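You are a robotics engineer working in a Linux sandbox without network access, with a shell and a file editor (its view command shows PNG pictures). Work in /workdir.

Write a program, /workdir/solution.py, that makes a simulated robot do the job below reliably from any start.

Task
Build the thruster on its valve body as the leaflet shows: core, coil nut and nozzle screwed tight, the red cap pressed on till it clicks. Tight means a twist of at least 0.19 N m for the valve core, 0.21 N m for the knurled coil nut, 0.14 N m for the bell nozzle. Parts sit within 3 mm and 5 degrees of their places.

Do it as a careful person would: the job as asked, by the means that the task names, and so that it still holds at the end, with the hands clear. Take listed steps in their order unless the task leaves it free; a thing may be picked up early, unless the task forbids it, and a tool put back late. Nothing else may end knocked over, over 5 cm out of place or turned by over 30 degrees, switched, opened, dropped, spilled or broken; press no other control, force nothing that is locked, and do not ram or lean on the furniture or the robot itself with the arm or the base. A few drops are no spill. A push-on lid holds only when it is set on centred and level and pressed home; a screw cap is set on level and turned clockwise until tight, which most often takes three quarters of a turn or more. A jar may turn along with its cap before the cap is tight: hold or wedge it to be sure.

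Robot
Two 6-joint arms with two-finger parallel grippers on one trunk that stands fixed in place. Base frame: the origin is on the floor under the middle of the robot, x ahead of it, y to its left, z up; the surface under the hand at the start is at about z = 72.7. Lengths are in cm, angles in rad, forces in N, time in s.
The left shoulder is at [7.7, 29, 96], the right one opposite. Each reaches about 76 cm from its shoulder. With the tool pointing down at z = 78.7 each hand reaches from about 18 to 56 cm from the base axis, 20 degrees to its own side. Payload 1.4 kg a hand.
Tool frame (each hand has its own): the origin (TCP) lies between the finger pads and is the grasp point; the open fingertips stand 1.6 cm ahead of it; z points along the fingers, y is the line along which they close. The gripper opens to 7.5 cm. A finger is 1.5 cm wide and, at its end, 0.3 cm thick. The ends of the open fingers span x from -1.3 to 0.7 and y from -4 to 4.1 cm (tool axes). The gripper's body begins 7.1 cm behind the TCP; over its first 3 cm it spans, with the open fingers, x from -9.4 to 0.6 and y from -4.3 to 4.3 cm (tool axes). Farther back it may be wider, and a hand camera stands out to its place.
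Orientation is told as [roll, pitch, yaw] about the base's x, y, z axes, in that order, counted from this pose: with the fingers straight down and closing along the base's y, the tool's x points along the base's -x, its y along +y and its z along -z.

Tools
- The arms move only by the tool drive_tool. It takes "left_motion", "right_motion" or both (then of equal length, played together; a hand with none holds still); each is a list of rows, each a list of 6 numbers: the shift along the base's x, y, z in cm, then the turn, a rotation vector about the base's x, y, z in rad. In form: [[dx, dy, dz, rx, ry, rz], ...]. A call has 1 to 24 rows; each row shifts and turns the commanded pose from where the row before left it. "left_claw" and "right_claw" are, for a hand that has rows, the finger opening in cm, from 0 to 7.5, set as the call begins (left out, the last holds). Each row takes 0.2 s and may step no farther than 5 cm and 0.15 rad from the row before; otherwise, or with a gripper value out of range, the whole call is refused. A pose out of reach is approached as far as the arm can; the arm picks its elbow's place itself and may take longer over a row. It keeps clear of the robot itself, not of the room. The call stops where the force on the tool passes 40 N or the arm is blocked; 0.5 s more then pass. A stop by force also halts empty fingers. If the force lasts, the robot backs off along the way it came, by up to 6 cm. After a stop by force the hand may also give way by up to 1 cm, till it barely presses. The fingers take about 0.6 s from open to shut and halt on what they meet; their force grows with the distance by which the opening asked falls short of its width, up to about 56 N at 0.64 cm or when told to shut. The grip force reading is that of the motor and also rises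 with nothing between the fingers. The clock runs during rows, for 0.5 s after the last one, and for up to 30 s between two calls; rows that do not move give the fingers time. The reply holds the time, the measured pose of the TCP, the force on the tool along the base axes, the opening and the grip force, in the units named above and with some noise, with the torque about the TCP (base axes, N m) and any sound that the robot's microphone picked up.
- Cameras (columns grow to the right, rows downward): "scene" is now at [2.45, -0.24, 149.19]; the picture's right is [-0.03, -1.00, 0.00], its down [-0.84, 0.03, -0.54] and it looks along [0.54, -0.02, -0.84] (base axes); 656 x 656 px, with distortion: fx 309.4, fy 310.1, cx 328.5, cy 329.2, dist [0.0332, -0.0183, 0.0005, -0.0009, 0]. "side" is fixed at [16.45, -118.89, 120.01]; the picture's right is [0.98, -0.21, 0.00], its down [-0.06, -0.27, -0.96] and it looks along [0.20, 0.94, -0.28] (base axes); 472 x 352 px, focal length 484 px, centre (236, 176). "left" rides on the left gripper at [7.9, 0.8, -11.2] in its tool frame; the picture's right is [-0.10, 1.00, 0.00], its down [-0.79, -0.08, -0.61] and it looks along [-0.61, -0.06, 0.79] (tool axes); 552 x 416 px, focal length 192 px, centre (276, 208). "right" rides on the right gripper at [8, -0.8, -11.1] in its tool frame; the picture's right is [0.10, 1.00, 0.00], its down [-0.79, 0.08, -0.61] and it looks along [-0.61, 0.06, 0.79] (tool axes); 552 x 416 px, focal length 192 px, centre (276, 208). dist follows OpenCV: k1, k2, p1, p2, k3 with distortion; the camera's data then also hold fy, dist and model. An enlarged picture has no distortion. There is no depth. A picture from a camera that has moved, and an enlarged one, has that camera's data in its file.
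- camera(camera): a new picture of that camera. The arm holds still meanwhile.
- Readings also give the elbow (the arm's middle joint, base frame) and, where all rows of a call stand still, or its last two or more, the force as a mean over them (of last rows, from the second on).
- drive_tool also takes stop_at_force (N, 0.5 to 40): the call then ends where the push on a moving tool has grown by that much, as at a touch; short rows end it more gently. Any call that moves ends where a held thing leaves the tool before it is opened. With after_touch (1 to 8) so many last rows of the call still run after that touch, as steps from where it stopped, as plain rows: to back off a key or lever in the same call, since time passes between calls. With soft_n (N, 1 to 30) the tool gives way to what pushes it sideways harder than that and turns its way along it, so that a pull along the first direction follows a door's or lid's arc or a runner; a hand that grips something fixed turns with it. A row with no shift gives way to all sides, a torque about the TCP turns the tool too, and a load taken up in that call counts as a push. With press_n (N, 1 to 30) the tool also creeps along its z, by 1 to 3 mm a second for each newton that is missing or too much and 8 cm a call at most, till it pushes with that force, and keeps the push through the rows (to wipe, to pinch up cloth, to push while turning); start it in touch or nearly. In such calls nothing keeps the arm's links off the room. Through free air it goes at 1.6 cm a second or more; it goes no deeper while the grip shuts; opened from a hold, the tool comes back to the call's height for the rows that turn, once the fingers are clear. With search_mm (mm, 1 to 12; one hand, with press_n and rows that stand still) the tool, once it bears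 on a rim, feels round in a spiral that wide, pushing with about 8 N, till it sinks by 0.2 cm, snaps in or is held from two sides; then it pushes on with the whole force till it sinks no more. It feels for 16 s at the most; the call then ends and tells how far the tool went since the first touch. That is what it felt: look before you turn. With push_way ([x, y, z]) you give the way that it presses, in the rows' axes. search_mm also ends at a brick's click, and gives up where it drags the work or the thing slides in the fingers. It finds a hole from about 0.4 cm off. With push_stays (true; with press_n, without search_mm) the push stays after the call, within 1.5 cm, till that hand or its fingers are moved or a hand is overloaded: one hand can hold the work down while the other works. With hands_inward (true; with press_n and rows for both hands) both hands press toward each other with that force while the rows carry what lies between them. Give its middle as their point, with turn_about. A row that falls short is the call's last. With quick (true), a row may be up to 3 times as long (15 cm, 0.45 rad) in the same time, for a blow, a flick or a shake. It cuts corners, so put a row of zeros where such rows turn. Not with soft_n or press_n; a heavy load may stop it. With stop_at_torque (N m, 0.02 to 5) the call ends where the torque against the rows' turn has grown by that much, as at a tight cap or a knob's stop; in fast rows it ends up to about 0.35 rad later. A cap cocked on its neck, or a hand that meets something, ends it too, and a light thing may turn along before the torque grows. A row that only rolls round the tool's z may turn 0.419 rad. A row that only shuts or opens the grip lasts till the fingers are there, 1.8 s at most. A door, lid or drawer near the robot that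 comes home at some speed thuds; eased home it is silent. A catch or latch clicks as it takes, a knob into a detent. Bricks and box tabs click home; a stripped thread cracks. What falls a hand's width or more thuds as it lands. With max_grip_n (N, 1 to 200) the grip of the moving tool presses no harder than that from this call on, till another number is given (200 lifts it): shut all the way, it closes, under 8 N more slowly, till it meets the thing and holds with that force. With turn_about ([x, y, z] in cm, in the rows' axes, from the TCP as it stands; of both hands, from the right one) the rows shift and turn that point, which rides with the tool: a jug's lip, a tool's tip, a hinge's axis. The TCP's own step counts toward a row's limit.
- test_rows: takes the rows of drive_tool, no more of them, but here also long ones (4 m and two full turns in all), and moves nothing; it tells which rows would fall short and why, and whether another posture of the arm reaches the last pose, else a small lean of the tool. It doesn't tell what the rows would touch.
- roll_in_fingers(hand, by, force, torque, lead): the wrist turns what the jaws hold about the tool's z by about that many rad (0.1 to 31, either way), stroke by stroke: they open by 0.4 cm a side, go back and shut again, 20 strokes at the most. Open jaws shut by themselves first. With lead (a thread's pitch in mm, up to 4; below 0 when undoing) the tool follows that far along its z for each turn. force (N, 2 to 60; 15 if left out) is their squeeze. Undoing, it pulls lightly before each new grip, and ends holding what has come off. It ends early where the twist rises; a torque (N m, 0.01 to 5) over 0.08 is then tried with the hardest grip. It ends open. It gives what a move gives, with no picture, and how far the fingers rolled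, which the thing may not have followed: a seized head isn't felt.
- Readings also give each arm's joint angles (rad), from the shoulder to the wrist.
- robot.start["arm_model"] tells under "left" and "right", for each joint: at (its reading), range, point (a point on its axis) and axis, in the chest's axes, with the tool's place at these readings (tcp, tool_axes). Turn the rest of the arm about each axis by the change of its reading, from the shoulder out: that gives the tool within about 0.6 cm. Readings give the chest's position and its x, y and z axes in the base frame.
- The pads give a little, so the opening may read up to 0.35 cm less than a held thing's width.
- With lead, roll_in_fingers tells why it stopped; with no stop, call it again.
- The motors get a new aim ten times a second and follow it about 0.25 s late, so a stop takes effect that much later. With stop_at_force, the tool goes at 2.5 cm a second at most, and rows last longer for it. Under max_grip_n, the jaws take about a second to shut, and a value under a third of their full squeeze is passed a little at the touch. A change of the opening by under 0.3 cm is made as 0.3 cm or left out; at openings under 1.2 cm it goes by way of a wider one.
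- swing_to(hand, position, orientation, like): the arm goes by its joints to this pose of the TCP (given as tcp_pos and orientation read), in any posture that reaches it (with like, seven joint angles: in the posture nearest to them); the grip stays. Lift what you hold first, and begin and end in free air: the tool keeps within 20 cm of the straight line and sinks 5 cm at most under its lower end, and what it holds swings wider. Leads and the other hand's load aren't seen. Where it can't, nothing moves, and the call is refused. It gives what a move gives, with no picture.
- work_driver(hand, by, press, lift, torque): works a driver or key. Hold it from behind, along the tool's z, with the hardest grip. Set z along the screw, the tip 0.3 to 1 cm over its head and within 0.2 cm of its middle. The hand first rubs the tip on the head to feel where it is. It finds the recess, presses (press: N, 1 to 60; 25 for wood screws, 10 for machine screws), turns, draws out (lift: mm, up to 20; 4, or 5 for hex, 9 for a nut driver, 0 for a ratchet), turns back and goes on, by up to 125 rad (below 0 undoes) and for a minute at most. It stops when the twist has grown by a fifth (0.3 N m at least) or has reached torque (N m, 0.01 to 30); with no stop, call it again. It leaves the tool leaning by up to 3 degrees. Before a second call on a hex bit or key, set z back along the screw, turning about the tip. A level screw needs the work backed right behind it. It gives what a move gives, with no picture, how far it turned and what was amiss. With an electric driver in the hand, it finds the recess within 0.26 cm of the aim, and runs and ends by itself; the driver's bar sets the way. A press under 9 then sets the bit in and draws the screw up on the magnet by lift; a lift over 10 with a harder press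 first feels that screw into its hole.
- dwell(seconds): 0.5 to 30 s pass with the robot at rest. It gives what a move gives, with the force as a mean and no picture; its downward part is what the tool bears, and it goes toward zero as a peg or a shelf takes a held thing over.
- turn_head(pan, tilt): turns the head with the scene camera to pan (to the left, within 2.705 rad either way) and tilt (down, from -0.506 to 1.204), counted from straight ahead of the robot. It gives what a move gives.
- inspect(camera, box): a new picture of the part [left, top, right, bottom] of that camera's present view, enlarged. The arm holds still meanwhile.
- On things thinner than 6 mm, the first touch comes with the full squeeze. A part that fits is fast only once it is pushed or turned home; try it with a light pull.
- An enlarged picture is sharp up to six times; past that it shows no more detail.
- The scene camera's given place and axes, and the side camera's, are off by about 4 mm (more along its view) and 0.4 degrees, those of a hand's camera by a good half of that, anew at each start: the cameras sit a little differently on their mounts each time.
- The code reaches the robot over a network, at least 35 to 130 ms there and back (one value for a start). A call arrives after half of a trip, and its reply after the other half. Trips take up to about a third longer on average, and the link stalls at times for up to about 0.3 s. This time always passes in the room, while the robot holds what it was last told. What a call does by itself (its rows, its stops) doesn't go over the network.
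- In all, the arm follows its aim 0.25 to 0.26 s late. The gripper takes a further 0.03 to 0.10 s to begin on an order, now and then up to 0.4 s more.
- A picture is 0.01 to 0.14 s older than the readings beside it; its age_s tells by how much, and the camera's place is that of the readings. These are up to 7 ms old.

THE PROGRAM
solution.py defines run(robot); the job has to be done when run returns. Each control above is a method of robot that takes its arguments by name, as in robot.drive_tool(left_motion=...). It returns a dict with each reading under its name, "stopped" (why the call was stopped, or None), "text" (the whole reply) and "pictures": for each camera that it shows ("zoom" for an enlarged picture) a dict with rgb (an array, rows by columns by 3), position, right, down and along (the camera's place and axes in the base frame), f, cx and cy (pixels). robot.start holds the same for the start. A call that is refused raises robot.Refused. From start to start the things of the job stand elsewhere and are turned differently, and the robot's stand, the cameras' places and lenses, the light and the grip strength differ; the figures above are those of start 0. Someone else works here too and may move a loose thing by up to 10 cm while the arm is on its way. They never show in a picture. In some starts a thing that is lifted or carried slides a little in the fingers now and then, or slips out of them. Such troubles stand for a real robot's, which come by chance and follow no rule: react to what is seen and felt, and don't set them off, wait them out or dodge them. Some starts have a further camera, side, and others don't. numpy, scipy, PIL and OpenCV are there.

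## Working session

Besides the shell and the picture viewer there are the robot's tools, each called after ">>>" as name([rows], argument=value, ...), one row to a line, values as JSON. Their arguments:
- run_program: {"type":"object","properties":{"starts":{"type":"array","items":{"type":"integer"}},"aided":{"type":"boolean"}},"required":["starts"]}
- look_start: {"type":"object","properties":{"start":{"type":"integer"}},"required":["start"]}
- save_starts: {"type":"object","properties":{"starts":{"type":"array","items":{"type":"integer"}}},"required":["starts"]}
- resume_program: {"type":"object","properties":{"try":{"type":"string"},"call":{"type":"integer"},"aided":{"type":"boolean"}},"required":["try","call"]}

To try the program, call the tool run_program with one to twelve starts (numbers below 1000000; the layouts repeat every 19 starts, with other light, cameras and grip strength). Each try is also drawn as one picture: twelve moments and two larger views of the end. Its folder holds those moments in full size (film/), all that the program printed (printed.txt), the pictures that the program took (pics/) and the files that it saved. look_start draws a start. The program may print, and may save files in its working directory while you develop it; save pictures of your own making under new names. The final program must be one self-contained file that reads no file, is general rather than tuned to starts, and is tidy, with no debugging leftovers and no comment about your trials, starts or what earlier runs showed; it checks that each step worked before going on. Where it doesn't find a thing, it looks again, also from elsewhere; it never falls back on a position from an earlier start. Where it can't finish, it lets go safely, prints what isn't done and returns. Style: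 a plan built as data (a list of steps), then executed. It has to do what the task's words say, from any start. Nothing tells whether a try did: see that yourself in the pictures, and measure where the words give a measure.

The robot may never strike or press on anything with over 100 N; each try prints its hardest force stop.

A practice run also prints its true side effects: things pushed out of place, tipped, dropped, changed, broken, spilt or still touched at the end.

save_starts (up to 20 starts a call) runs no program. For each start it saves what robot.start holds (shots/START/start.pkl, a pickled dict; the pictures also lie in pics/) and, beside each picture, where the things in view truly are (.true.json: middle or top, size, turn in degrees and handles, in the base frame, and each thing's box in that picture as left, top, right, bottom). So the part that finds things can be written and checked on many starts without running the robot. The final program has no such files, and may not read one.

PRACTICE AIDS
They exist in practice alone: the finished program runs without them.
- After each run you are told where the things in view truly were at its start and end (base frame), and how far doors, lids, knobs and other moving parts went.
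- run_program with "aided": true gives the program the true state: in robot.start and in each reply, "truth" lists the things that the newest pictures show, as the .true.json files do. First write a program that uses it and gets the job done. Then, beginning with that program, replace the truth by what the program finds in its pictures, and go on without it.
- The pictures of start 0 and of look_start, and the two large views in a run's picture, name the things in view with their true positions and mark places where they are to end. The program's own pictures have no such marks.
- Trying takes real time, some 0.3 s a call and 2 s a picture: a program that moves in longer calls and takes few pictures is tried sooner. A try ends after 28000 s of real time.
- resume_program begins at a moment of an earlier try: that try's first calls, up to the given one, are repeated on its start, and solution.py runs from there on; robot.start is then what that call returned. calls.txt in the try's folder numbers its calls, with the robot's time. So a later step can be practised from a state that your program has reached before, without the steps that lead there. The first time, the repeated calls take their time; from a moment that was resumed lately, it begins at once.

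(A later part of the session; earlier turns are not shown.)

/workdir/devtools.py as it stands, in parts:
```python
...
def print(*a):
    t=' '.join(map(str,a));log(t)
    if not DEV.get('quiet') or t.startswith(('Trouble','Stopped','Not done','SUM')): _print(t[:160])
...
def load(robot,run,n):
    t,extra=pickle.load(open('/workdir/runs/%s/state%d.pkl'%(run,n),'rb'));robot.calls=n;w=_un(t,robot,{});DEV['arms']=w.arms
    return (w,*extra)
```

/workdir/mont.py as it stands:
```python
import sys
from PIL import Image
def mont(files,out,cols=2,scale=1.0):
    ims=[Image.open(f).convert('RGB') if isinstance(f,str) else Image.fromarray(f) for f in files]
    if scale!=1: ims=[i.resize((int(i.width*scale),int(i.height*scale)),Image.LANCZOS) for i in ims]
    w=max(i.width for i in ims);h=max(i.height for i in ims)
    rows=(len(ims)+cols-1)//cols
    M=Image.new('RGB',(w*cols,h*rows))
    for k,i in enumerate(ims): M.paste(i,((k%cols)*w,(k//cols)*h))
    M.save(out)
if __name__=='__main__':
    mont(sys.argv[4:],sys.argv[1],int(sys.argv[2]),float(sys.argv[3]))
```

```bash
cd /workdir; cat src/p6_work.py
```

```text
# ------------------------------------------------------------------ the work

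BODY_VIEWS = ((0.0, 0.15, 24), (-0.6, 0.55, 21), (0.6, 0.6, 21), (0.0, 0.75, 19), (-0.3, 0.3, 23), (0.3, 0.3, 23))
TABLE_VIEWS = (((36, 26), -0.4, ((40, -15), (72, 25))), ((28, 28), 0.6, ((20, 25), (65, 62))))
NO_PUSH = np.zeros(6)
AIMS_OFF = (0.0, 0.0, 0.25, -0.25)
WRIGGLES = (0.2, 0.35, 0.5)
PRESSES = (6, 9, 12, 14, 16, 18, 20, 22, 24)
RUN_UP, PROOF_TURN = 3 * DEG, 12 * DEG
ARM_DRAG = 0.14


def pushing_down(force):
    return np.r_[-force * Z, 0, 0, 0]


def clockwise(start, tool):
    """How far the tool has turned clockwise from a start pose."""
    return (heading(start[:3, 1]) - heading(tool[:3, 1]) + 1) % (2 * np.pi) - 1


class Worker:
    """Moves the parts with the two arms, one at a time.

    held is the part's pose in the tool's frame while it is carried, and source the pose that it was taken from.
    stack is the valve body's pose as the working hand last saw it, and height is where the part is on it.
    """

    def __init__(self, robot):
        self.bench = Bench(robot)
        self.arms = [Arm(robot, side) for side in ("left", "right")]
        self.part = self.held = self.source = self.stack = self.height = None

    # -------------------------------------------------------------- getting about

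    def travel(self, target, speed=4.0):
        arm = self.arm
        balls = hand_balls(max(arm.gap, arm.claw))
        if self.held is not None:
            balls = np.vstack([balls, self.part.balls(self.held)])
        arm.follow(arm.paced(Space(self.bench, arm).route(target, balls), speed))
        if arm.stopped:
            raise Trouble("the arm was stopped on its way: " + str(arm.stopped))

    @staticmethod
    def parking(arm):
        return pose(attitude(0.9 * arm.sign, 0.2), (22, 50 * arm.sign, 100))

    def park(self):
        if np.linalg.norm(self.arm.tool[:3, 3] - self.parking(self.arm)[:3, 3]) > 4:
            self.travel(self.parking(self.arm), 4.6)

    def get_ready(self):
        """Clears the head's view and finds the valve body."""
        for arm in self.arms:
            arm.follow(arm.paced(np.linspace(arm.joints, arm.joints_for(self.parking(arm)), 20), 4.6))
            arm.see_fingers()
        self.bench.find_fixtures()

    def body_views(self):
        """Yields tool poses from which the hand's camera has the valve body in view."""
        arm, bench = self.arm, self.bench
        middle = apply(bench.body, 2 * Z)
        for aside, lean, distance in BODY_VIEWS:
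            axes = attitude(heading(middle - arm.base) + aside * arm.sign, lean)
            view = pose(axes, middle - axes @ (arm.lens[:3, 3] + distance * unit(arm.lens[:3, 2] + (0.12, 0, 0.1))))
            view = shifted(view, max(TABLE + bench.top + 5 - view[2, 3], 0) * Z)
            if np.isfinite(Space(bench, arm).cost(view[None], OPEN, (0,))[0]):
                yield view

    def calibrate(self):
        """Looks at the valve body from several sides to learn where the hand truly is."""
        arm, bench = self.arm, self.bench
        middle = apply(bench.body, 2 * Z)
        for view in self.body_views():
            if len(arm.sightings) >= 3:
                return
            self.travel(view)
            arm.see_fingers()
            doubt = 1.0 if not arm.sightings else 0.3
            guesses = [turned(bench.body, arm.camera[:3, :3] @ np.array(turn) * 4 * doubt * DEG, middle)
                       for turn in itertools.product((-1, 0, 1), (-1, 0, 1), (-2, -1, 0, 1, 2))]
            picture = arm.look(middle, 8 + 3 * doubt)
            leeway = Leeway(arm.camera[:3, 2], 1 + 2.5 * doubt, 1.5 * doubt, 4 * doubt * DEG, 4 * doubt * DEG)
            match = picture.locate(bench.stack, guesses, leeway, arm.hides, tries=6)
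            match = picture.locate(bench.stack, [match.pose], replace(leeway, sideways=0.3), arm.hides)
            note('calib', arm.side, match.quality, twist(bench.body, match.pose) / (1, 1, 1, DEG, DEG, DEG), show=(picture, bench.stack, match.pose))
            if match.quality > 0.6:
                arm.learn(bench.body, inverse(arm.camera) @ match.pose)
        if len(arm.sightings) < 2:
            raise Trouble("the %s hand's camera does not make out the valve body" % arm.side)

    # -------------------------------------------------------------- fetching

    def find(self):
        """Looks for the part with the head and, failing that, with each hand."""
        bench = self.bench
        self.park()
        bench.survey()
        note('survey', [bench.scores[p].quality for p in PARTS if p not in bench.mounted])
        for arm, (place, azimuth, area) in itertools.product(self.arms, TABLE_VIEWS):
            if self.part in bench.loose:
                return
            self.arm, mirror = arm, np.array([1, arm.sign, 1])
            self.calibrate()
            self.travel(pose(attitude(azimuth * arm.sign, 0.0), np.r_[place, 98] * mirror))
            bench.search([MatView(arm.look(corners(*area) * mirror, 0))], {})
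            self.park()
        if self.part not in bench.loose:
            raise Trouble("the %s is not to be seen" % self.part.name)

    def fetch(self):
        """Ends with the part in a hand that can mount it."""
        for _ in range(4):
            self.find()
            grasp = choose_grasp(self.bench, self.arms, self.part)
            note('grasp', self.part.name, grasp.arm.side, grasp.cost, 'via' if grasp.lay is not None else '')
            self.arm = grasp.arm
            self.calibrate()
            self.pick_up(grasp.axes)
            if grasp.lay is None:
                return
            self.lay_down(grasp.lay)
        raise Trouble("there is no good hold on the " + self.part.name)

    def pick_up(self, axes):
        arm, part = self.arm, self.part
        surveyed = self.bench.loose[part]
        arm.claw = part.opening
        self.travel(shifted(hand_at(part.middle(surveyed), axes), HOVER * Z))
        picture = arm.look(apply(surveyed, part.shape.hull()), 2.5)
        turns = range(-10, 11, 5) if abs(surveyed[2, 2]) < 0.9 else [0]
        match = picture.locate(part.shape, [turned(surveyed, turn * DEG * Z, part.middle(surveyed)) for turn in turns],
                               Leeway(Z, 1.5, 0.3, 1.5 * DEG, 5 * DEG), arm.hides)
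        match = picture.refine(part.shape, match, Leeway(Z, 0, 0, 1 * DEG, 1 * DEG), arm.hides)
        note('hover', match.quality, match.pose[:3, 3] - surveyed[:3, 3], show=(picture, part.shape, match.pose))
        if match.quality < 0.38:
            raise Trouble("the %s is no longer where it was" % part.name)
        if len(turns) > 1:
            axes = rot((heading(match.pose[:3, 2]) - heading(surveyed[:3, 2])) * Z) @ axes
        self.source = self.bench.loose.pop(part)
        self.take(match.pose, axes, 3.5)

    def take(self, where, axes, lift):
        """Comes down on the part, grips it and lifts it."""
        arm, part = self.arm, self.part
        target = hand_at(part.middle(where), axes)
        above = shifted(target, 0.6 * HOVER * Z)
        arm.follow(arm.paced(np.vstack([arm.line(arm.tool, above), arm.line(above, shifted(target, Z))]), 1.5))
        arm.go_straight(target, 1.0)
        arm.settle(target, GRASP_POINT, (0.1, 0.1, 0.1), 2)
        note('at part', twist(arm.tool, target)[:3], mute=True)
        arm.grip(0.0, part.squeeze)
        self.held = inverse(arm.tool) @ where
        self.held[1, 3] -= part.middle(self.held)[1]
        self.check_gap()
        arm.load = part.weight
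        arm.go_straight(shifted(arm.tool, lift * Z))
        self.check_hold()

    def check_gap(self):
        if self.arm.gap < self.part.width - 0.7:
            self.held, self.arm.load = None, 0.0
            raise Trouble("the %s is not in the hand" % self.part.name)

    def check_hold(self):
        """Measures how the part sits in the fingers: as before, unless the picture clearly shows that it slid."""
        arm, part = self.arm, self.part
        self.check_gap()
        where, across = arm.tool @ self.held, arm.tool[:3, 1]
        picture = arm.look(apply(where, part.shape.hull()), 0.9)
        same = picture.locate(part.shape, [where], Leeway(across, 0.08, 0.1, 1.0 * DEG, 0.7 * DEG), arm.hides)
        tipped = [turned(where, turn * DEG * across, part.middle(where)) for turn in range(-24, 25, 4)]
        slid = picture.locate(part.shape, tipped, Leeway(across, 1.0, 0.1, 1.0 * DEG, 4 * DEG), arm.hides)
        match = slid if slid.quality > same.quality + 0.05 else same
        match = picture.refine(part.shape, match, Leeway(Z, 0, 0, 0.7 * DEG, 0.7 * DEG), arm.hides)
        note('hold', arm.gap, [same.quality, slid.quality, match.quality], part.middle(inverse(arm.tool) @ match.pose), np.linalg.norm(turn_onto(self.held[:3, 2], (inverse(arm.tool) @ match.pose)[:3, 2])) / DEG, show=(picture, part.shape, match.pose))
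        if match.quality < 0.3:
            raise Trouble("the %s sits badly in the hand" % part.name)
        self.held = inverse(arm.tool) @ match.pose

    def tool_for(self, where, azimuth):
        """The tool's pose that puts the held part at a pose, turned about its own axis by an azimuth."""
        return where @ pose(rot((azimuth + np.pi / 2 - heading(self.held[1])) * Z)) @ inverse(self.held)

    def lay_down(self, where):
        arm, part = self.arm, self.part
        azimuths = AZIMUTHS if abs(where[2, 2]) > 0.9 else (0, 180)
        poses = np.array([self.tool_for(where, azimuth * DEG) for azimuth in azimuths])
        costs = np.minimum(Space(self.bench, arm).cost(poses, part.opening), 1e3)
        target = poses[np.argmin(costs + 0.1 * np.array([stride(arm.tool, there)[1] for there in poses]))]
        self.travel(shifted(target, 3.5 * Z))
        arm.go_straight(shifted(target, Z), 1.5)
        arm.go_straight(shifted(target, -0.1 * Z), 1.0, push=NO_PUSH)
        self.let_go(HOVER)
        self.bench.loose[part] = where

    def let_go(self, lift):
        arm = self.arm
        arm.grip(self.part.opening)
        self.held = None
        arm.go_straight(shifted(arm.tool, lift * Z))

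    # -------------------------------------------------------------- setting a part on the stack

    def workable(self, poses, lifts=(0,)):
        return Space(self.bench, self.arm).cost(np.array(poses), self.part.width + 1.6, lifts, at_stack=True)

    def see_stack(self, where):
        """Finds the stack in a new picture, in which the part is at about this pose and hides some of it."""
        arm, bench, back = self.arm, self.bench, inverse(where)
        top = bench.top if self.held is not None else max(bench.top, self.part.seat + self.part.height)
        picture = arm.look(apply(self.stack, [2.5 * Z, (top - 2) * Z]), 4.5)
        sight = unit(apply(self.stack, bench.top / 2 * Z) - arm.camera[:3, 3])
        match = picture.locate(bench.stack, [self.stack], Leeway(sight, 0.7, 0.25, 0.4 * DEG, 0.4 * DEG),
                               lambda points: arm.hides(points) | self.part.shape.contains(apply(back, points)))
        note('stack', match.quality, twist(self.stack, match.pose) / (1, 1, 1, DEG, DEG, DEG), show=(picture, bench.stack, match.pose), mute=self.held is None)
        if match.quality > 0.4:
            self.stack = match.pose
        return picture

    def see_mounted(self):
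        """Finds the part on the stack, clear of the fingers, and tells whether it is there."""
        part, bench = self.part, self.bench
        picture, stack = self.see_stack(self.stack @ pose(place=self.height * Z)), bench.stack
        back = inverse(self.stack)
        guesses = [self.stack @ pose(place=height * Z) for height in np.arange(part.seat, bench.top + 0.2, 0.2)]
        match = picture.locate(part.shape, guesses, Leeway(self.stack[:3, 2], 0.08, 0.15, 1.5 * DEG, 1.0),
                               lambda points: self.arm.hides(points) | stack.contains(apply(back, points)))
        note('mounted', match.quality, (back @ match.pose)[:3, 3] - part.seat * Z, show=(picture, part.shape, match.pose), mute=self.arm.tool[2, 3] < TABLE + part.seat + part.hold + 3)
        if match.quality > 0.4:
            self.height = (back @ match.pose)[2, 3]
        return match.quality > 0.4

    def foot(self):
        """Where the held part's foot is, counted from the valve body."""
        return apply(inverse(self.stack) @ self.arm.tool, self.held[:3, 3])

    def foot_to(self, point):
        """The tool's pose that shifts the held part's foot to a point, counted from the valve body."""
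        tool = self.arm.tool_at(self.arm.goal)
        return shifted(tool, apply(self.stack, point) - apply(tool, self.held[:3, 3]))

    def look_down_stack(self):
        self.check_hold()
        self.see_stack(self.arm.tool @ self.held)

    def set_on(self):
        """Brings the held part over the stack and lets it down as far as it goes by itself."""
        arm, part, bench = self.arm, self.part, self.bench
        entry, self.stack = bench.top + 0.4, bench.body
        costs = self.workable([self.tool_for(shifted(bench.body, part.seat * Z), azimuth * DEG) for azimuth in AZIMUTHS],
                              (0, entry + 2 - part.seat))
        if part.thread:
            costs = np.mean([np.roll(np.minimum(costs, 40), steps) for steps in range(9)], axis=0) + costs
        if np.isinf(costs.min()):
            raise Trouble("the %s cannot be mounted as it is held" % part.name)
        azimuth = AZIMUTHS[costs.argmin()] * DEG
        note('offer', azimuth / DEG, costs.min())
        self.travel(self.tool_for(shifted(bench.body, (entry + 2) * Z), azimuth))
        self.height = entry
        for off in AIMS_OFF:
            self.look_down_stack()
            aside = off * np.array([np.cos(azimuth), np.sin(azimuth), 0])
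            aside = aside + DEV.get('miss', lambda a: 0)(azimuth)  # dev
            for height in entry + np.array([1.4, 0.9, 0.45, 0.0]):
                target = self.tool_for(self.stack @ pose(place=aside + height * Z), azimuth)
                arm.nudge(target, self.held[:3, 3], (0.05, 0.05, 0.12))
            arm.settle(target, self.held[:3, 3], (0.06, 0.06, 0.2), 2)
            note('settled', rot(-azimuth * Z) @ self.foot())
            if self.lower(aside):
                note('seated', rot(-azimuth * Z) @ self.foot() - (part.seat + part.thread) * Z, truth=(self, part))
                return
            arm.go_straight(shifted(arm.tool, (entry + 2 - self.foot()[2]) * Z))
        raise Trouble("the %s does not go onto its place" % part.name)

    def lower(self, aside):
        """Lets the part down by short steps, wriggling it where it catches. Tells whether it got to the end."""
        arm, end = self.arm, self.part.seat + self.part.thread
        level, wriggles = self.foot()[2], iter(WRIGGLES)
        while True:
            level = max(level - 0.6, end - 0.25)
            path = arm.line(arm.tool_at(arm.goal), self.foot_to(aside + level * Z))
            arm.follow(arm.paced(path, 0.5), pushing_down(0.5))
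            self.check_gap()
            note('lower', level, self.foot(), arm.reply[arm.side + '_ft_force'], mute=True)
            if level < end and self.foot()[2] < end + 0.3:
                self.look_down_stack()
                if self.foot()[2] < end + 0.3:
                    self.height = end
                    return True
            if self.foot()[2] > level + 0.3:
                radius, level = next(wriggles, None), self.foot()[2]
                if radius is None:
                    return False
                self.wriggle(aside + (level - 0.3) * Z, radius)
                note('wriggle', radius, level, self.foot(), truth=(self, self.part))
                if self.foot()[2] < level - 0.25:
                    aside, wriggles = self.foot() * (1, 1, 0), iter(WRIGGLES)
                level = min(level, self.foot()[2])

    def wriggle(self, centre, radius):
        """Rubs the part round a point with a light push, so that it finds its way in."""
        angles = np.linspace(0, 4 * np.pi, 21)[1:]
        radii = radius * np.minimum(np.minimum(angles, angles[-1] - angles) / 2, 1)
        poses = [self.foot_to(centre + r * np.array([np.cos(a), np.sin(a), 0])) for r, a in zip(radii, angles)]
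        self.arm.follow(self.arm.joints_for(poses), pushing_down(2.0))

    # -------------------------------------------------------------- fastening

    def best_stroke(self):
        """The lean, and the azimuths from and to which the hand can best turn the part clockwise."""
        point = apply(self.stack, (self.part.seat + self.part.hold) * Z)
        costs = np.minimum(self.workable(hand_at(point, ATTITUDES)), 1e3)
        costs += np.where((LEANS >= 30) & (LEANS <= 50), ((LEANS - 40) / 20) ** 2, 1e3)[:, None]
        best = (np.inf,)
        for steps in range(4, 15):
            worst = np.max([np.roll(costs, step, 1) for step in range(steps + 1)], axis=0)
            row, column = np.unravel_index(worst.argmin(), worst.shape)
            best = min(best, (worst.min() + 80 / steps, LEANS[row], AZIMUTHS[column], AZIMUTHS[column] - 10 * steps))
        note('strokes', *best)
        return np.array(best[1:]) * DEG

    def grasp_on_stack(self, axes):
        return hand_at(apply(self.stack, (self.height + self.part.hold) * Z), axes)

    def turn(self, start, angle, force, **options):
        """Turns the hand clockwise about the stack's axis, on to an angle past a start pose. Tells where it got."""
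        arm = self.arm
        angles = np.linspace(clockwise(start, arm.tool_at(arm.goal)), angle, 30)
        path = arm.joints_for([turned(start, -share * Z, self.stack[:3, 3]) for share in angles])
        arm.follow(arm.paced(path, 4.2), pushing_down(force), **options)
        return clockwise(start, arm.tool)

    def regrip(self, lean, azimuth, squeeze):
        """Opens the fingers, swings them back round the mounted part and takes hold of it again."""
        arm, part = self.arm, self.part
        arm.grip(part.width + 1.6)
        self.held, here, start = None, arm.tool, self.grasp_on_stack(attitude(azimuth, lean))
        behind = clockwise(start, here)
        leaning, spot, point = np.arccos(-here[2, 2]), apply(here, GRASP_POINT), apply(start, GRASP_POINT)
        back = [hand_at(spot + min(3 * share, 1) * (point - spot),
                        attitude(azimuth - behind + share * (behind + RUN_UP), leaning + share * (lean - leaning)))
                for share in np.linspace(0, 1, 30)]
        arm.follow(np.vstack([arm.paced(arm.joints_for(back), 4.2), arm.paced(arm.line(back[-1], start), 2.0)]))
        self.see_mounted()
        if self.height > part.seat + part.thread + 0.35:
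            raise Trouble("the %s is not down on its place" % part.name)
        start = self.grasp_on_stack(start[:3, :3])
        if abs(arm.tool[2, 3] - start[2, 3]) > 0.15 or stride(arm.tool, start)[0] > 0.3:
            arm.settle(start, GRASP_POINT, (0.15, 0.15, 0.08), 2)
        note('back', twist(arm.tool, start)[:3], mute=True)
        arm.grip(0.0, squeeze)
        if abs(arm.gap - part.width + 0.15) > 0.45:
            raise Trouble("the fingers did not close on the " + part.name)
        return start

    def stroke(self, start, sweep, torque):
        """Turns the part on by a sweep. Where it resists, it is turned a little more to tell whether it is tight."""
        arm, done = self.arm, 0.0
        while done < sweep - PROOF_TURN:
            done = self.turn(start, sweep, 1.0, stop_at_torque=torque + 0.15)
            note('stroke', self.height - self.part.seat, arm.gap, done / DEG, arm.torque, 'STOP' if arm.stopped else '', truth=(self, self.part), mute=True)
            if not arm.stopped and arm.torque < torque + ARM_DRAG / 2:
                return False
            done = self.turn(start, done + PROOF_TURN, 1.0)
            note('proof', self.height - self.part.seat, done / DEG, arm.torque, truth=(self, self.part), mute=arm.torque < 0.2)
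            if arm.torque > torque + ARM_DRAG:
                return True
        return False

    def screw(self, torque):
        """Turns the part onto its thread, and on in strokes until it has borne the torque from two grips."""
        arm, part = self.arm, self.part
        if self.held is not None:
            start = arm.tool_at(arm.goal)
            costs = self.workable([turned(start, -angle * DEG * Z, self.stack[:3, 3]) for angle in range(0, 121, 5)])
            self.turn(start, max(np.argmax(np.r_[costs, np.inf] > 12) - 1, 3) * 5 * DEG, 3.0)
        lean, first, last = self.best_stroke()
        sweep, proofs = first - last - 2 * RUN_UP, 0
        squeeze = 330 * (torque + 0.3) / part.width
        for _ in range(int(8 * np.pi * (part.thread + 0.3) / 0.6 / sweep) + 6):
            start = self.regrip(lean, first - RUN_UP, squeeze)
            proofs = proofs + 1 if self.stroke(start, sweep, torque) else 0
            if proofs == 2:
                return
        raise Trouble("the %s does not come tight" % part.name)

    def press(self):
        """Pushes the part down harder and harder until it clicks."""
        arm, part = self.arm, self.part
        if self.held is None:
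            lean, first, last = self.best_stroke()
            self.regrip(lean, (first + last) / 2, part.squeeze)
        self.held, start = None, arm.tool
        for force in PRESSES:
            arm.follow([arm.goal] * 3, pushing_down(force))
            note('press', force, twist(start, arm.tool)[:3], arm.reply[arm.side + '_ft_force'], arm.heard)
            clicked = "snap" in arm.heard or "click" in arm.heard
            if clicked or arm.stopped or arm.tool[2, 3] < start[2, 3] - 1.2:
                break
        arm.follow([arm.joints] * 3, NO_PUSH)
        if not clicked:
            raise Trouble("the %s has not clicked" % part.name)

    # -------------------------------------------------------------- whole steps

    def leave_stack(self):
        """Opens the fingers and lifts them over the top of the stack."""
        top = max(self.bench.top, self.height + self.part.height)
        self.let_go(max(TABLE + top + 2.5 - apply(self.arm.tool, GRASP_POINT)[2], 0.5))

    def go_on_from_stack(self):
        """After trouble at the stack: finds the part there and takes it again if it is not down on its place."""
        part = self.part
        lean, first, last = self.best_stroke()
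        axes = attitude((first + last) / 2, lean)
        self.arm.claw = part.opening
        self.travel(hand_at(apply(self.stack, (self.bench.top + part.height + 2) * Z), axes))
        if not self.see_mounted():
            self.height = None
        elif self.height > part.seat + max(part.thread + 0.3, 0.22):
            self.take(self.stack @ pose(place=self.height * Z), axes, self.bench.top + 2.4 - self.height)
            self.set_on()
        else:
            self.arm.go_straight(self.grasp_on_stack(axes), 1.5)

    def attempt(self, step):
        if self.height is not None:
            self.go_on_from_stack()
        if self.height is None:
            self.fetch()
            self.set_on()
        if step.fasten:
            step.fasten(self)
        self.leave_stack()
        if not self.see_mounted() or abs(self.height - self.part.seat) > 0.22:
            raise Trouble("the %s is not seen on its place" % self.part.name)

    def free_hand(self):
        """Leaves the hand empty and in free air. A part that it still carries goes back to the table."""
        arm = self.arm
        if self.held is not None and arm.gap > 0.8:
            if self.height is not None:
                arm.go_straight(shifted(arm.tool, max(self.bench.top + 2 - self.foot()[2], 0.5) * Z))
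            self.height = None
            self.lay_down(self.source)
        elif self.height is not None:
            self.leave_stack()
        else:
            self.let_go(max(TABLE + 7 - arm.tool[2, 3], 0.5))

    def carry_out(self, step):
        """Tries a step until it is seen to be done."""
        self.part, self.height = step.part, None
        for _ in range(ATTEMPTS):
            try:
                self.attempt(step)
            except Trouble as trouble:
                print("Trouble:", trouble)
                self.free_hand()
            else:
                self.bench.mounted[step.part] = step.part.seat
                return
        raise Trouble("no attempt has worked")
```

```bash
cd /workdir; cat src/p7_plan.py devtools.py e14.py dv.py sv.py t13.py t9.py
```

```text
# ------------------------------------------------------------------ the plan

@dataclass(frozen=True)
class Step:
    words: str
    part: Part
    fasten: Callable = None


ATTEMPTS = 7
PLAN = [
    Step("set the filter into the valve body", FILTER),
    Step("screw the valve core tight", CORE, partial(Worker.screw, torque=0.19)),
    Step("slide the coil onto the core", COIL),
    Step("set the shield over the coil", SHIELD),
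    Step("screw the coil nut tight", NUT, partial(Worker.screw, torque=0.21)),
    Step("screw the bell nozzle tight", NOZZLE, partial(Worker.screw, torque=0.14)),
    Step("press the red cap on till it clicks", CAP, Worker.press),
]


def run(robot):
    worker, steps = Worker(robot), list(PLAN)
    try:
        worker.get_ready()
        while steps:
            worker.carry_out(steps[0])
            print("Done:", steps.pop(0).words)
        worker.park()
    except (Trouble, robot.Refused) as trouble:
        print("Stopped:", trouble)
    for step in steps:
        print("Not done:", step.words)
import pickle
np.set_printoptions(suppress=True,precision=2,linewidth=220)
DEV={'n':0,'robot':None}
LOG=[]
def log(t):
    with open('log.txt','a') as o: o.write(t+'\n')
_print=print
def print(*a):
    t=' '.join(map(str,a));log(t)
    if not DEV.get('quiet') or t.startswith(('Trouble','Stopped','Not done','SUM')): _print(t[:160])
def note(*a,show=None,truth=None,mute=False):
    out=[]
    if truth and 'truth' in DEV['robot'].start and DEV.get('truth',True) and not mute:
        truth[0].arm.look(apply(truth[0].bench.body,truth[0].bench.top*Z),7);a=a+('T',tru(truth[1]))
    for v in a:
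        if isinstance(v,(float,np.floating)): out.append('%.2f'%v)
        elif isinstance(v,(np.ndarray,list)): out.append('['+' '.join('%.2f'%x for x in np.ravel(v))+']')
        elif v is not None: out.append(str(v))
    r=DEV['robot']
    tag=''
    if show:
        pic,shape,where=show;DEV['n']+=1;tag=' <%02d>'%DEV['n']
        im=pic.rgb.copy();_,px,_=pic.outline(shape,inverse(pic.pose)@where)
        for u,v in px: cv2.circle(im,(int((u-.5)*16),int((v-.5)*16)),10,(255,0,255),-1,cv2.LINE_AA,4)
        cv2.imwrite('s%02d.jpg'%DEV['n'],im[...,::-1],[1,92])
        pickle.dump(dict(what=a[0],png=cv2.imencode('.png',pic.rgb)[1],f=pic.focal,c=pic.centre,pose=pic.pose,where=where,tools=[(x.side,x.tool,x.gap) for x in DEV.get('arms',[])],ctx=DEV['ctx']() if 'ctx' in DEV else None),open('s%02d.pkl'%DEV['n'],'wb'))
    (log if mute else print)('%s%d@%.0f '%('  ' if mute else '',r.calls,r.time)+' '.join(out)+tag)
class Spy:
    def __init__(s,robot): s.r=robot;s.start=robot.start;s.Refused=robot.Refused;s.calls=0;s.time=0;s.truth={};s.pics=0;s.keep(robot.start);DEV['robot']=s
    def keep(s,r):
        s.time=r.get('time_s',s.time)
        for t in r.get('truth') or []: s.truth[t['name']]=t
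    def __getattr__(s,n):
        f=getattr(s.r,n)
        def g(**k):
            r=f(**k);s.calls+=1;s.keep(r)
            if r.get('pictures'): s.pics=s.calls
            if n=='drive_tool':
                with open('drives.pkl','ab') as o: pickle.dump((s.calls,k,{a:b for a,b in r.items() if a not in('pictures','text','truth')},[(x.side,x.load) for x in DEV.get('arms',[])]),o)
            if r.get('heard'): print('   SOUND',s.calls,r['heard'])
            if r.get('stopped') and 'stop_at_torque' not in k: print('   STOP',s.calls,r['stopped'])
            return r
        return g
TN={'filter':'sintered gas filter','valve core':'valve core','coil':'solenoid coil','shield':'coil shield','coil nut':'knurled coil nut','nozzle':'bell nozzle','cap':'nozzle dust cap'}
def tru(part):
    t=DEV['robot'].truth.get(TN[part.name]);return '' if t is None else '%s y%s t%s'%(t['centre'],t['yaw'],t['tilt'])
def _flat(o):
    if isinstance(o,Spy): return('robot',)
    if isinstance(o,Part): return('part',o.name)
    if isinstance(o,Match): return('val',None)
    if type(o).__name__ in('Worker','Bench','Arm','Camera','Picture'): return('obj',type(o).__name__,id(o),{k:_flat(v) for k,v in o.__dict__.items() if k not in('edge_maps','soft')})
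    if isinstance(o,dict): return('dict',[(_flat(k),_flat(v)) for k,v in o.items()])
    if isinstance(o,list): return('list',[_flat(v) for v in o])
    return('val',o)
def _un(t,robot,memo):
    if t[0]=='robot': return robot
    if t[0]=='part': return [p for p in PARTS if p.name==t[1]][0]
    if t[0]=='obj':
        if t[2] not in memo:
            o=memo[t[2]]=object.__new__(globals()[t[1]]);o.__dict__.update({k:_un(v,robot,memo) for k,v in t[3].items()})
        return memo[t[2]]
    if t[0]=='dict': return {_un(k,robot,memo):_un(v,robot,memo) for k,v in t[1]}
    if t[0]=='list': return [_un(v,robot,memo) for v in t[1]]
    return t[1]
def save(w,*extra):
    n=DEV['robot'].calls;pickle.dump((_flat(w),extra),open('state%d.pkl'%n,'wb'));print('STATE',n)
def load(robot,run,n):
    t,extra=pickle.load(open('/workdir/runs/%s/state%d.pkl'%(run,n),'rb'));robot.calls=n;w=_un(t,robot,{});DEV['arms']=w.arms
    return (w,*extra)
RESUME=None
DEV['quiet']=True
def run(robot):
    robot=Spy(robot)
    if RESUME: w,=load(robot,*RESUME)
    else: w=Worker(robot);DEV['arms']=w.arms
    DEV['ctx']=lambda:dict(part=w.part and w.part.name,mounted={p.name:h for p,h in w.bench.mounted.items()},body=w.bench.body,truth=dict(robot.truth),stack=w.stack,held=w.held,height=w.height)
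    def saving(f):
        def g(self,*a,**k): save(self);return f(self,*a,**k)
        return g
    Worker.set_on=saving(Worker.set_on)
    steps=[s for s in PLAN if s.part not in w.bench.mounted]
    try:
        if not RESUME: w.get_ready()
        while steps:
            save(w);w.carry_out(steps[0]);note('DONE',steps[0].part.name,truth=(w,steps.pop(0).part))
        w.park()
    except (Trouble,robot.Refused) as t: print('Stopped:',t)
    for s in steps: print('Not done:',s.words)
from lib import *
import pickle, time, sys
from mont import mont
def draw(pic,items,s=1,crop=None):
    im=cv2.resize(pic.rgb,None,fx=s,fy=s,interpolation=cv2.INTER_CUBIC).copy()
    allp=[]
    for k,(shape,where,*cov) in enumerate(items):
        _,px,_=pic.outline(shape,where,*cov);allp.append(px)
        col=[(255,0,255),(0,255,0),(255,128,0),(0,255,255)][k%4]
        for u,v in px*s: cv2.circle(im,(int((u-.5)*16),int((v-.5)*16)),14,col,-1,cv2.LINE_AA,4)
    if crop is not None:
        p=np.vstack(allp);lo=np.maximum((p.min(0)-crop)*s,0).astype(int);hi=((p.max(0)+crop)*s).astype(int)
        im=im[lo[1]:hi[1],lo[0]:hi[0]]
    return im
import json,glob
from PIL import Image
def getpic(run,n):
    d=glob.glob('runs/'+run)[0];r=pickle.load(open(f'{d}/s{n:02d}.pkl','rb'))
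    j=dict(rgb=cv2.imdecode(r['png'],1),f=r['f'],cx=r['c'][0],cy=r['c'][1],right=X,down=Y,along=Z,position=[0,0,0])
    return Picture(j,r['pose']),r
def hider(r):
    side,tool,gap=min(r['tools'],key=lambda t:np.linalg.norm(t[1][:3,3]-r['pose'][:3,3]))
    class A: pass
    a=A();a.tool=tool;a.gap=gap
    return lambda p: Arm.hides(a,p),tool
def bright(pic,g=.55):
    pic.rgb=(255*(pic.rgb/255.)**g).astype(np.uint8);return pic
import sys,cv2,glob
from mont import mont
d=glob.glob('runs/'+sys.argv[1])[0];sc=float(sys.argv[2]);cols=int(sys.argv[3])
ims=[]
for n in sys.argv[4:]:
    f=f'{d}/s{int(n):02d}.jpg' if not n.startswith('p') else glob.glob(f'{d}/pics/{int(n[1:]):03d}_*.png')[0]
    im=cv2.imread(f)[...,::-1].copy();cv2.putText(im,n,(5,25),0,.9,(255,255,0),2);ims.append(im)
mont(ims,'v/a.png',cols,sc)
from dv import *
import lib
lib.note=lambda *a,**k:None
np.set_printoptions(suppress=True,precision=3,linewidth=200)
BY={p.name:p for p in PARTS}
def items(runs,whats):
    for run in runs:
        for f in sorted(glob.glob(f'runs/{run}/s[0-9]*.pkl'),key=lambda f:int(f.split('/s')[-1][:-4])):
            n=int(f.split('/s')[-1][:-4]);r=pickle.load(open(f,'rb'))
            if r['what'] in whats: yield run,n,r
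def stack_of(r):
    s=BODY
    for k in r['ctx']['mounted']: s=s.carrying(BY[k].shape,BY[k].seat)
    return s
if __name__=='__main__':
  out={}
  for run,n,r in items(sys.argv[1:],['mounted']):
    part=BY[r['ctx']['part']];pic,_=getpic(run,n);h,tool=hider(r);st=r['ctx']['stack'];S=stack_of(r)
    back=inverse(r['where']);sight=unit(r['where'][:3,3]-pic.pose[:3,3])
    m=pic.locate(S,[st],Leeway(sight,.2,.5,.6*DEG,.6*DEG),lambda p:h(p)|part.shape.contains(apply(back,p)))
    bs=inverse(m.pose);cov=lambda p:h(p)|S.contains(apply(bs,p))
    f=pic.refine(part.shape,Match(r['where'],0),Leeway(Z,0,0,.7*DEG,.7*DEG),cov)
    mid=part.middle(f.pose);eye=pic.pose[:3,3];a=apply(bs,eye);b=apply(bs,mid)
    k=-(a[:2]@(b-a)[:2])/((b-a)[:2]@(b-a)[:2]);p=a+k*(b-a)
    out.setdefault(part.name,[]).append((k,p[2]-part.hold*k-part.seat,m.quality,f.quality))
  for k,v in out.items():
    v=np.array(v);print(k,len(v),'scale',np.median(v[:,0]).round(4),v[:,0].std().round(4),'last heights',v[-3:,1],'q',v[:,2:].mean(0),v[:,2:].min(0))
from dv import *
import glob,json
np.set_printoptions(suppress=True,precision=2,linewidth=200)
start=pickle.load(open(sorted(glob.glob('shots/*/start.pkl'))[0],'rb'))
class R0: start=start
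ORDER=[FILTER,CORE,COIL,SHIELD,NUT,NOZZLE,CAP]
for f in sorted(glob.glob('runs/*/survey.pkl')):
    if len(sys.argv)>1 and not any(f'start{a}/' in f for a in sys.argv[1:]): continue
    scene,shots,truth=pickle.load(open(f,'rb'));it=iter(shots)
    class R:
        start={'pictures':{'scene':scene}}
        def inspect(s,**k): return {'pictures':{'zoom':next(it)}}
    b=Bench(R());b.find_fixtures();b.survey()
    arms=[Arm(R0,h) for h in('left','right')]
    s=f[9:16]+f' {b.body[:2,3].round()}'
    t=time.time()
    for p in ORDER:
        try:
            for k in range(2):
                g=choose_grasp(b,arms,p)
                s+=f' |{p.name[-4:]} {g.arm.side[0]} {g.cost:.1f} {np.degrees(np.arctan2(-g.axes[2,0],-g.axes[2,2])):.0f}'
                if g.lay is None:break
                s+=f' via {g.lay[:2,3].round()} t{tilt_of(g.lay)/DEG:.0f}';b.loose[p]=g.lay
        except Trouble as e: s+=f' |{p.name} FAIL'
        b.loose.pop(p,None);b.mounted[p]=p.seat
    print(s,f'{time.time()-t:.1f}s')
```

```bash
cd /workdir; grep -v '^  [0-9]' runs/028_start1/log.txt | head -120; ls runs/ | tail -8; python - <<'E'
import json,glob
f=sorted(glob.glob('shots/*/pics/*scene*.true.json'))[0]
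for t in json.load(open(f)) if isinstance(json.load(open(f)),list) else json.load(open(f)).values(): print(str(t)[:260])
E
```

```text
2@3 fingers left 0.84 [0.37 0.25 -0.51] <01>
4@7 fingers right 0.96 [-0.01 -0.05 -0.06] <02>
6@7 fixtures 0.75 0.88 [52.27 -5.59]
STATE 6
8@7 survey [0.82 0.78 0.80 0.82 0.84 0.51 0.62]
8@7 grasp filter right 0.39 
10@17 fingers right 0.96 [0.00 -0.00 0.00] <03>
11@17 calib right 0.81 [0.18 1.08 0.45 3.18 -2.66 1.27] <04>
13@20 fingers right 0.87 [-0.00 -0.00 0.00] <05>
14@20 calib right 0.68 [-0.06 -0.16 0.19 -0.48 -0.11 -0.09] <06>
16@24 fingers right 0.92 [0.00 -0.00 0.00] <07>
17@24 calib right 0.79 [-0.04 0.05 0.02 -0.30 0.31 0.18] <08>
19@30 hover 0.88 [-0.11 0.24 -0.04] <09>
24@36 hold 1.88 [0.78 0.80 0.80] [0.03 -0.01 1.11] 0.36 <10>
STATE 24
24@36 offer 30.00 0.12
26@40 hold 1.88 [0.78 0.78 0.78] [0.03 -0.01 1.11] 0.08 <11>
27@40 stack 0.73 [-0.03 -0.04 0.00 -0.08 -0.19 0.26] <12>
31@45 settled [0.05 0.01 5.20]
36@49 hold 1.88 [0.54 0.41 0.54] [0.07 -0.01 1.06] 0.26 <13>
37@49 stack 0.65 [0.03 0.04 -0.00 0.13 -0.10 -0.06] <14>
38@49 seated [-0.04 -0.00 -0.02] T [52.0, -6.0, 77.4] y1.0 t2
41@52 mounted 0.77 [-0.06 -0.03 -0.01] <16>
42@52 DONE filter T [52.0, -6.0, 77.4] y1.0 t0
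STATE 42
45@58 survey [0.83 0.77 0.80 0.82 0.52 0.62]
45@58 grasp valve core right 1.27 
48@67 hover 0.57 [-0.28 -0.14 -0.35] <17>
55@76 hold 4.09 [0.64 0.44 0.64] [0.26 0.01 1.11] 1.55 <18>
STATE 55
55@76 offer 60.00 0.33
57@82 hold 4.09 [0.55 0.56 0.56] [0.28 0.01 1.11] 0.13 <19>
58@82 stack 0.58 [-0.10 -0.17 -0.04 -0.29 -0.15 -0.05] <20>
64@88 settled [0.03 0.00 6.30]
69@93 hold 4.09 [0.53 0.38 0.54] [0.24 0.01 1.14] 0.26 <21>
70@93 stack 0.47 [0.01 0.08 0.06 0.26 0.01 0.11] <22>
71@93 seated [0.22 -0.05 0.16] T [51.9, -6.2, 81.3] y-107.0 t1
72@98 strokes 5.99 40 100 -40
143@246 proof 0.10 78.90 0.38 T [52.0, -6.0, 80.7] y-101.0 t0
152@260 proof 0.03 47.48 0.65 T [52.0, -6.0, 80.7] y-108.0 t0
155@263 mounted 0.47 [-0.00 -0.05 -0.02] <42>
156@263 DONE valve core T [52.0, -6.0, 80.7] y-108.0 t0
STATE 156
159@269 survey [0.83 0.77 0.81 0.82 0.63]
159@269 grasp coil left 0.64 
162@276 fingers left 0.92 [0.01 0.00 -0.01] <43>
163@276 calib left 0.59 [0.20 1.03 -0.73 3.62 0.35 -0.48] <44>
165@281 fingers left 0.91 [0.00 -0.00 0.01] <45>
166@281 calib left 0.63 [0.39 1.25 -0.37 4.30 0.37 -0.84] <46>
168@284 fingers left 0.91 [-0.00 0.00 0.00] <47>
169@284 calib left 0.61 [-0.21 -0.17 -0.04 -0.15 0.32 0.44] <48>
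171@289 hover 0.83 [0.22 -0.02 -0.03] <49>
176@295 hold 3.92 [0.78 0.80 0.79] [0.30 0.01 1.29] 0.14 <50>
STATE 176
176@295 offer 320.00 0.18
178@299 hold 3.92 [0.78 0.79 0.79] [0.31 0.00 1.29] 0.04 <51>
179@299 stack 0.61 [0.38 0.07 0.17 -0.08 -0.15 0.14] <52>
183@304 settled [-0.01 0.02 13.18]
192@315 wriggle 0.20 9.51 [-0.29 -0.06 8.82] T [52.0, -6.0, 82.8] y59.0 t2
197@320 hold 3.92 [0.70 0.40 0.70] [0.31 0.00 1.28] 0.06 <53>
198@320 stack 0.56 [-0.18 -0.09 0.02 0.20 -0.25 0.13] <54>
199@320 seated [-0.04 0.06 0.01] T [52.0, -6.0, 80.8] y60.0 t1
202@324 mounted 0.79 [-0.08 0.11 0.03] <56>
203@324 DONE coil T [52.0, -6.0, 80.8] y60.0 t0
STATE 203
207@331 survey [0.83 0.81 0.82 0.62]
207@331 grasp shield right 1.22 
209@336 hover 0.85 [0.14 -0.40 0.16] <57>
214@342 hold 4.73 [0.73 0.73 0.73] [0.41 -0.01 1.16] 0.25 <58>
STATE 214
214@342 offer 30.00 0.07
216@346 hold 4.73 [0.70 0.71 0.71] [0.43 -0.01 1.14] 0.08 <59>
217@346 stack 0.65 [0.24 -0.00 -0.04 -0.01 -0.34 0.21] <60>
222@352 settled [0.02 -0.01 12.83]
232@363 hold 4.73 [0.58 0.59 0.59] [0.42 -0.01 1.15] 0.09 <61>
233@363 stack 0.55 [-0.15 0.00 -0.01 0.29 -0.23 -0.30] <62>
234@363 seated [0.08 -0.04 -0.03] T [52.0, -6.1, 81.6] y-173.0 t1
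237@367 mounted 0.77 [0.09 0.00 -0.09] <64>
238@367 DONE shield T [52.0, -6.0, 81.6] y-173.0 t0
STATE 238
241@372 survey [0.83 0.82 0.63]
241@372 grasp coil nut right 0.99 
243@377 hover 0.81 [-0.14 -0.45 0.17] <65>
248@382 hold 2.83 [0.63 0.74 0.74] [0.02 -0.00 1.41] 0.61 <66>
STATE 248
248@382 offer 60.00 0.16
250@386 hold 2.83 [0.74 0.75 0.74] [0.02 -0.00 1.42] 0.21 <67>
251@386 stack 0.57 [0.21 0.02 -0.33 0.39 0.08 0.07] <68>
255@391 settled [-0.00 -0.00 12.93]
260@395 hold 2.83 [0.48 0.63 0.63] [0.02 -0.01 1.42] 2.75 <69>
261@395 stack 0.57 [-0.03 -0.01 0.12 0.07 0.13 0.04] <70>
262@395 seated [-0.03 0.04 0.10] T [52.0, -6.0, 84.2] y-46.0 t0
263@400 strokes 6.05 40 100 -40
376@659 proof 0.05 64.25 0.67 T [52.0, -6.0, 83.2] y-69.0 t0
385@671 proof 0.01 12.31 0.75 T [52.0, -6.0, 83.2] y-75.0 t0
388@674 mounted 0.64 [-0.05 -0.11 0.07] <106>
389@674 DONE coil nut T [52.0, -6.0, 83.2] y-75.0 t0
STATE 389
393@682 survey [0.83 0.63]
393@682 grasp nozzle left 4.96 
395@688 fingers left 0.95 [0.02 0.00 -0.03] <107>
396@688 calib left 0.58 [0.03 -0.11 0.06 -0.19 -0.17 -0.14] <108>
398@694 fingers left 0.86 [0.00 -0.00 0.00] <109>
399@694 calib left 0.66 [0.14 0.10 -0.03 0.21 -0.24 -0.24] <110>
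401@701 hover 0.68 [-0.21 0.20 -0.25] <111>
408@709 hold 3.67 [0.67 0.71 0.71] [0.41 -0.01 1.22] 2.24 <112>
STATE 408
408@709 offer 0.00 5.75
410@715 hold 3.67 [0.65 0.65 0.68] [0.38 -0.00 1.29] 0.35 <113>
411@715 stack 0.66 [0.23 0.22 0.17 0.15 -0.45 0.12] <114>
416@721 settled [-0.02 -0.08 12.88]
419@723 hold 3.64 [0.68 0.68 0.69] [0.38 -0.00 1.32] 1.26 <115>
420@723 stack 0.68 [-0.10 -0.06 -0.24 0.01 0.28 0.09] <116>
421@723 seated [-0.04 -0.02 0.11] T [52.0, -6.0, 87.2] y-160.0 t0
422@728 strokes 9.99 50 10 -80
498@891 proof 0.11 76.14 0.39 T [52.0, -6.0, 86.9] y-159.0 t0
   STOP 506 stopped in row 5 (left hand): the held thing left the tool; the commanded pose is now the measured one
Trouble: the fingers did not close on the nozzle
515@921 strokes 10.21 50 10 -80
517@924 mounted 0.73 [-0.06 -0.05 0.01] <146>
027_start2
027_start3
027_start4
027_start5
027_start6
027_start7
028_start1
028_start4
0.0
[{'name': 'sintered gas filter', 'centre': [41.8, -2.9, 74.0], 'size': [2.0, 2.0, 2.6], 'yaw': -90.0, 'tilt': 0, 'foot_top_z': [72.7, 75.3], 'box': [328, 350, 335, 361]}, {'name': 'solenoid coil', 'centre': [44.2, 27.9, 74.1], 'size': [4.0, 4.0, 2.8], 'yaw': -
```

```bash
cd /workdir; python - <<'E'
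import json,glob
f=sorted(glob.glob('shots/*/pics/*scene*.true.json'))[0]
j=json.load(open(f))
for v in j.values():
    if isinstance(v,list):
        for t in v: print(str(t)[:200])
E
python sv.py 028_start1 1.0 3 18 19 20 21 42 52
```

```text
{'name': 'sintered gas filter', 'centre': [41.8, -2.9, 74.0], 'size': [2.0, 2.0, 2.6], 'yaw': -90.0, 'tilt': 0, 'foot_top_z': [72.7, 75.3], 'box': [328, 350, 335, 361]}
{'name': 'solenoid coil', 'centre': [44.2, 27.9, 74.1], 'size': [4.0, 4.0, 2.8], 'yaw': -119.0, 'tilt': 0, 'foot_top_z': [72.7, 75.5], 'box': [214, 342, 228, 360]}
{'name': 'coil shield', 'centre': [49.2, -34.7, 73.6], 'size': [4.8, 4.8, 1.9], 'yaw': 83.0, 'tilt': 0, 'foot_top_z': [72.7, 74.6], 'box': [432, 322, 450, 339]}
{'name': 'valve core', 'centre': [56.0, -26.0, 74.8], 'size': [4.2, 4.2, 9.1], 'yaw': 23.0, 'tilt': 90, 'foot_top_z': [72.7, 76.9]}
{'name': 'knurled coil nut', 'centre': [48.3, 0.0, 73.4], 'size': [3.0, 3.0, 1.4], 'yaw': 86.0, 'tilt': 0, 'foot_top_z': [72.7, 74.1], 'box': [315, 331, 326, 342]}
{'name': 'bell nozzle', 'centre': [43.6, -15.6, 74.3], 'size': [3.8, 3.8, 5.5], 'yaw': 139.0, 'tilt': 80, 'foot_top_z': [71.3, 77.2], 'box': [367, 340, 390, 359]}
{'name': 'nozzle dust cap', 'centre': [54.2, 26.4, 73.5], 'size': [4.6, 4.6, 1.6], 'yaw': 47.0, 'tilt': 0, 'foot_top_z': [72.7, 74.3]}
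{'name': 'leaflet', 'centre': [70.6, 7.8, 86.0], 'size': [42.0, 19.3, 26.5], 'yaw': -85.0, 'tilt': 0, 'foot_top_z': [72.7, 99.2], 'box': [234, 190, 365, 306]}
```

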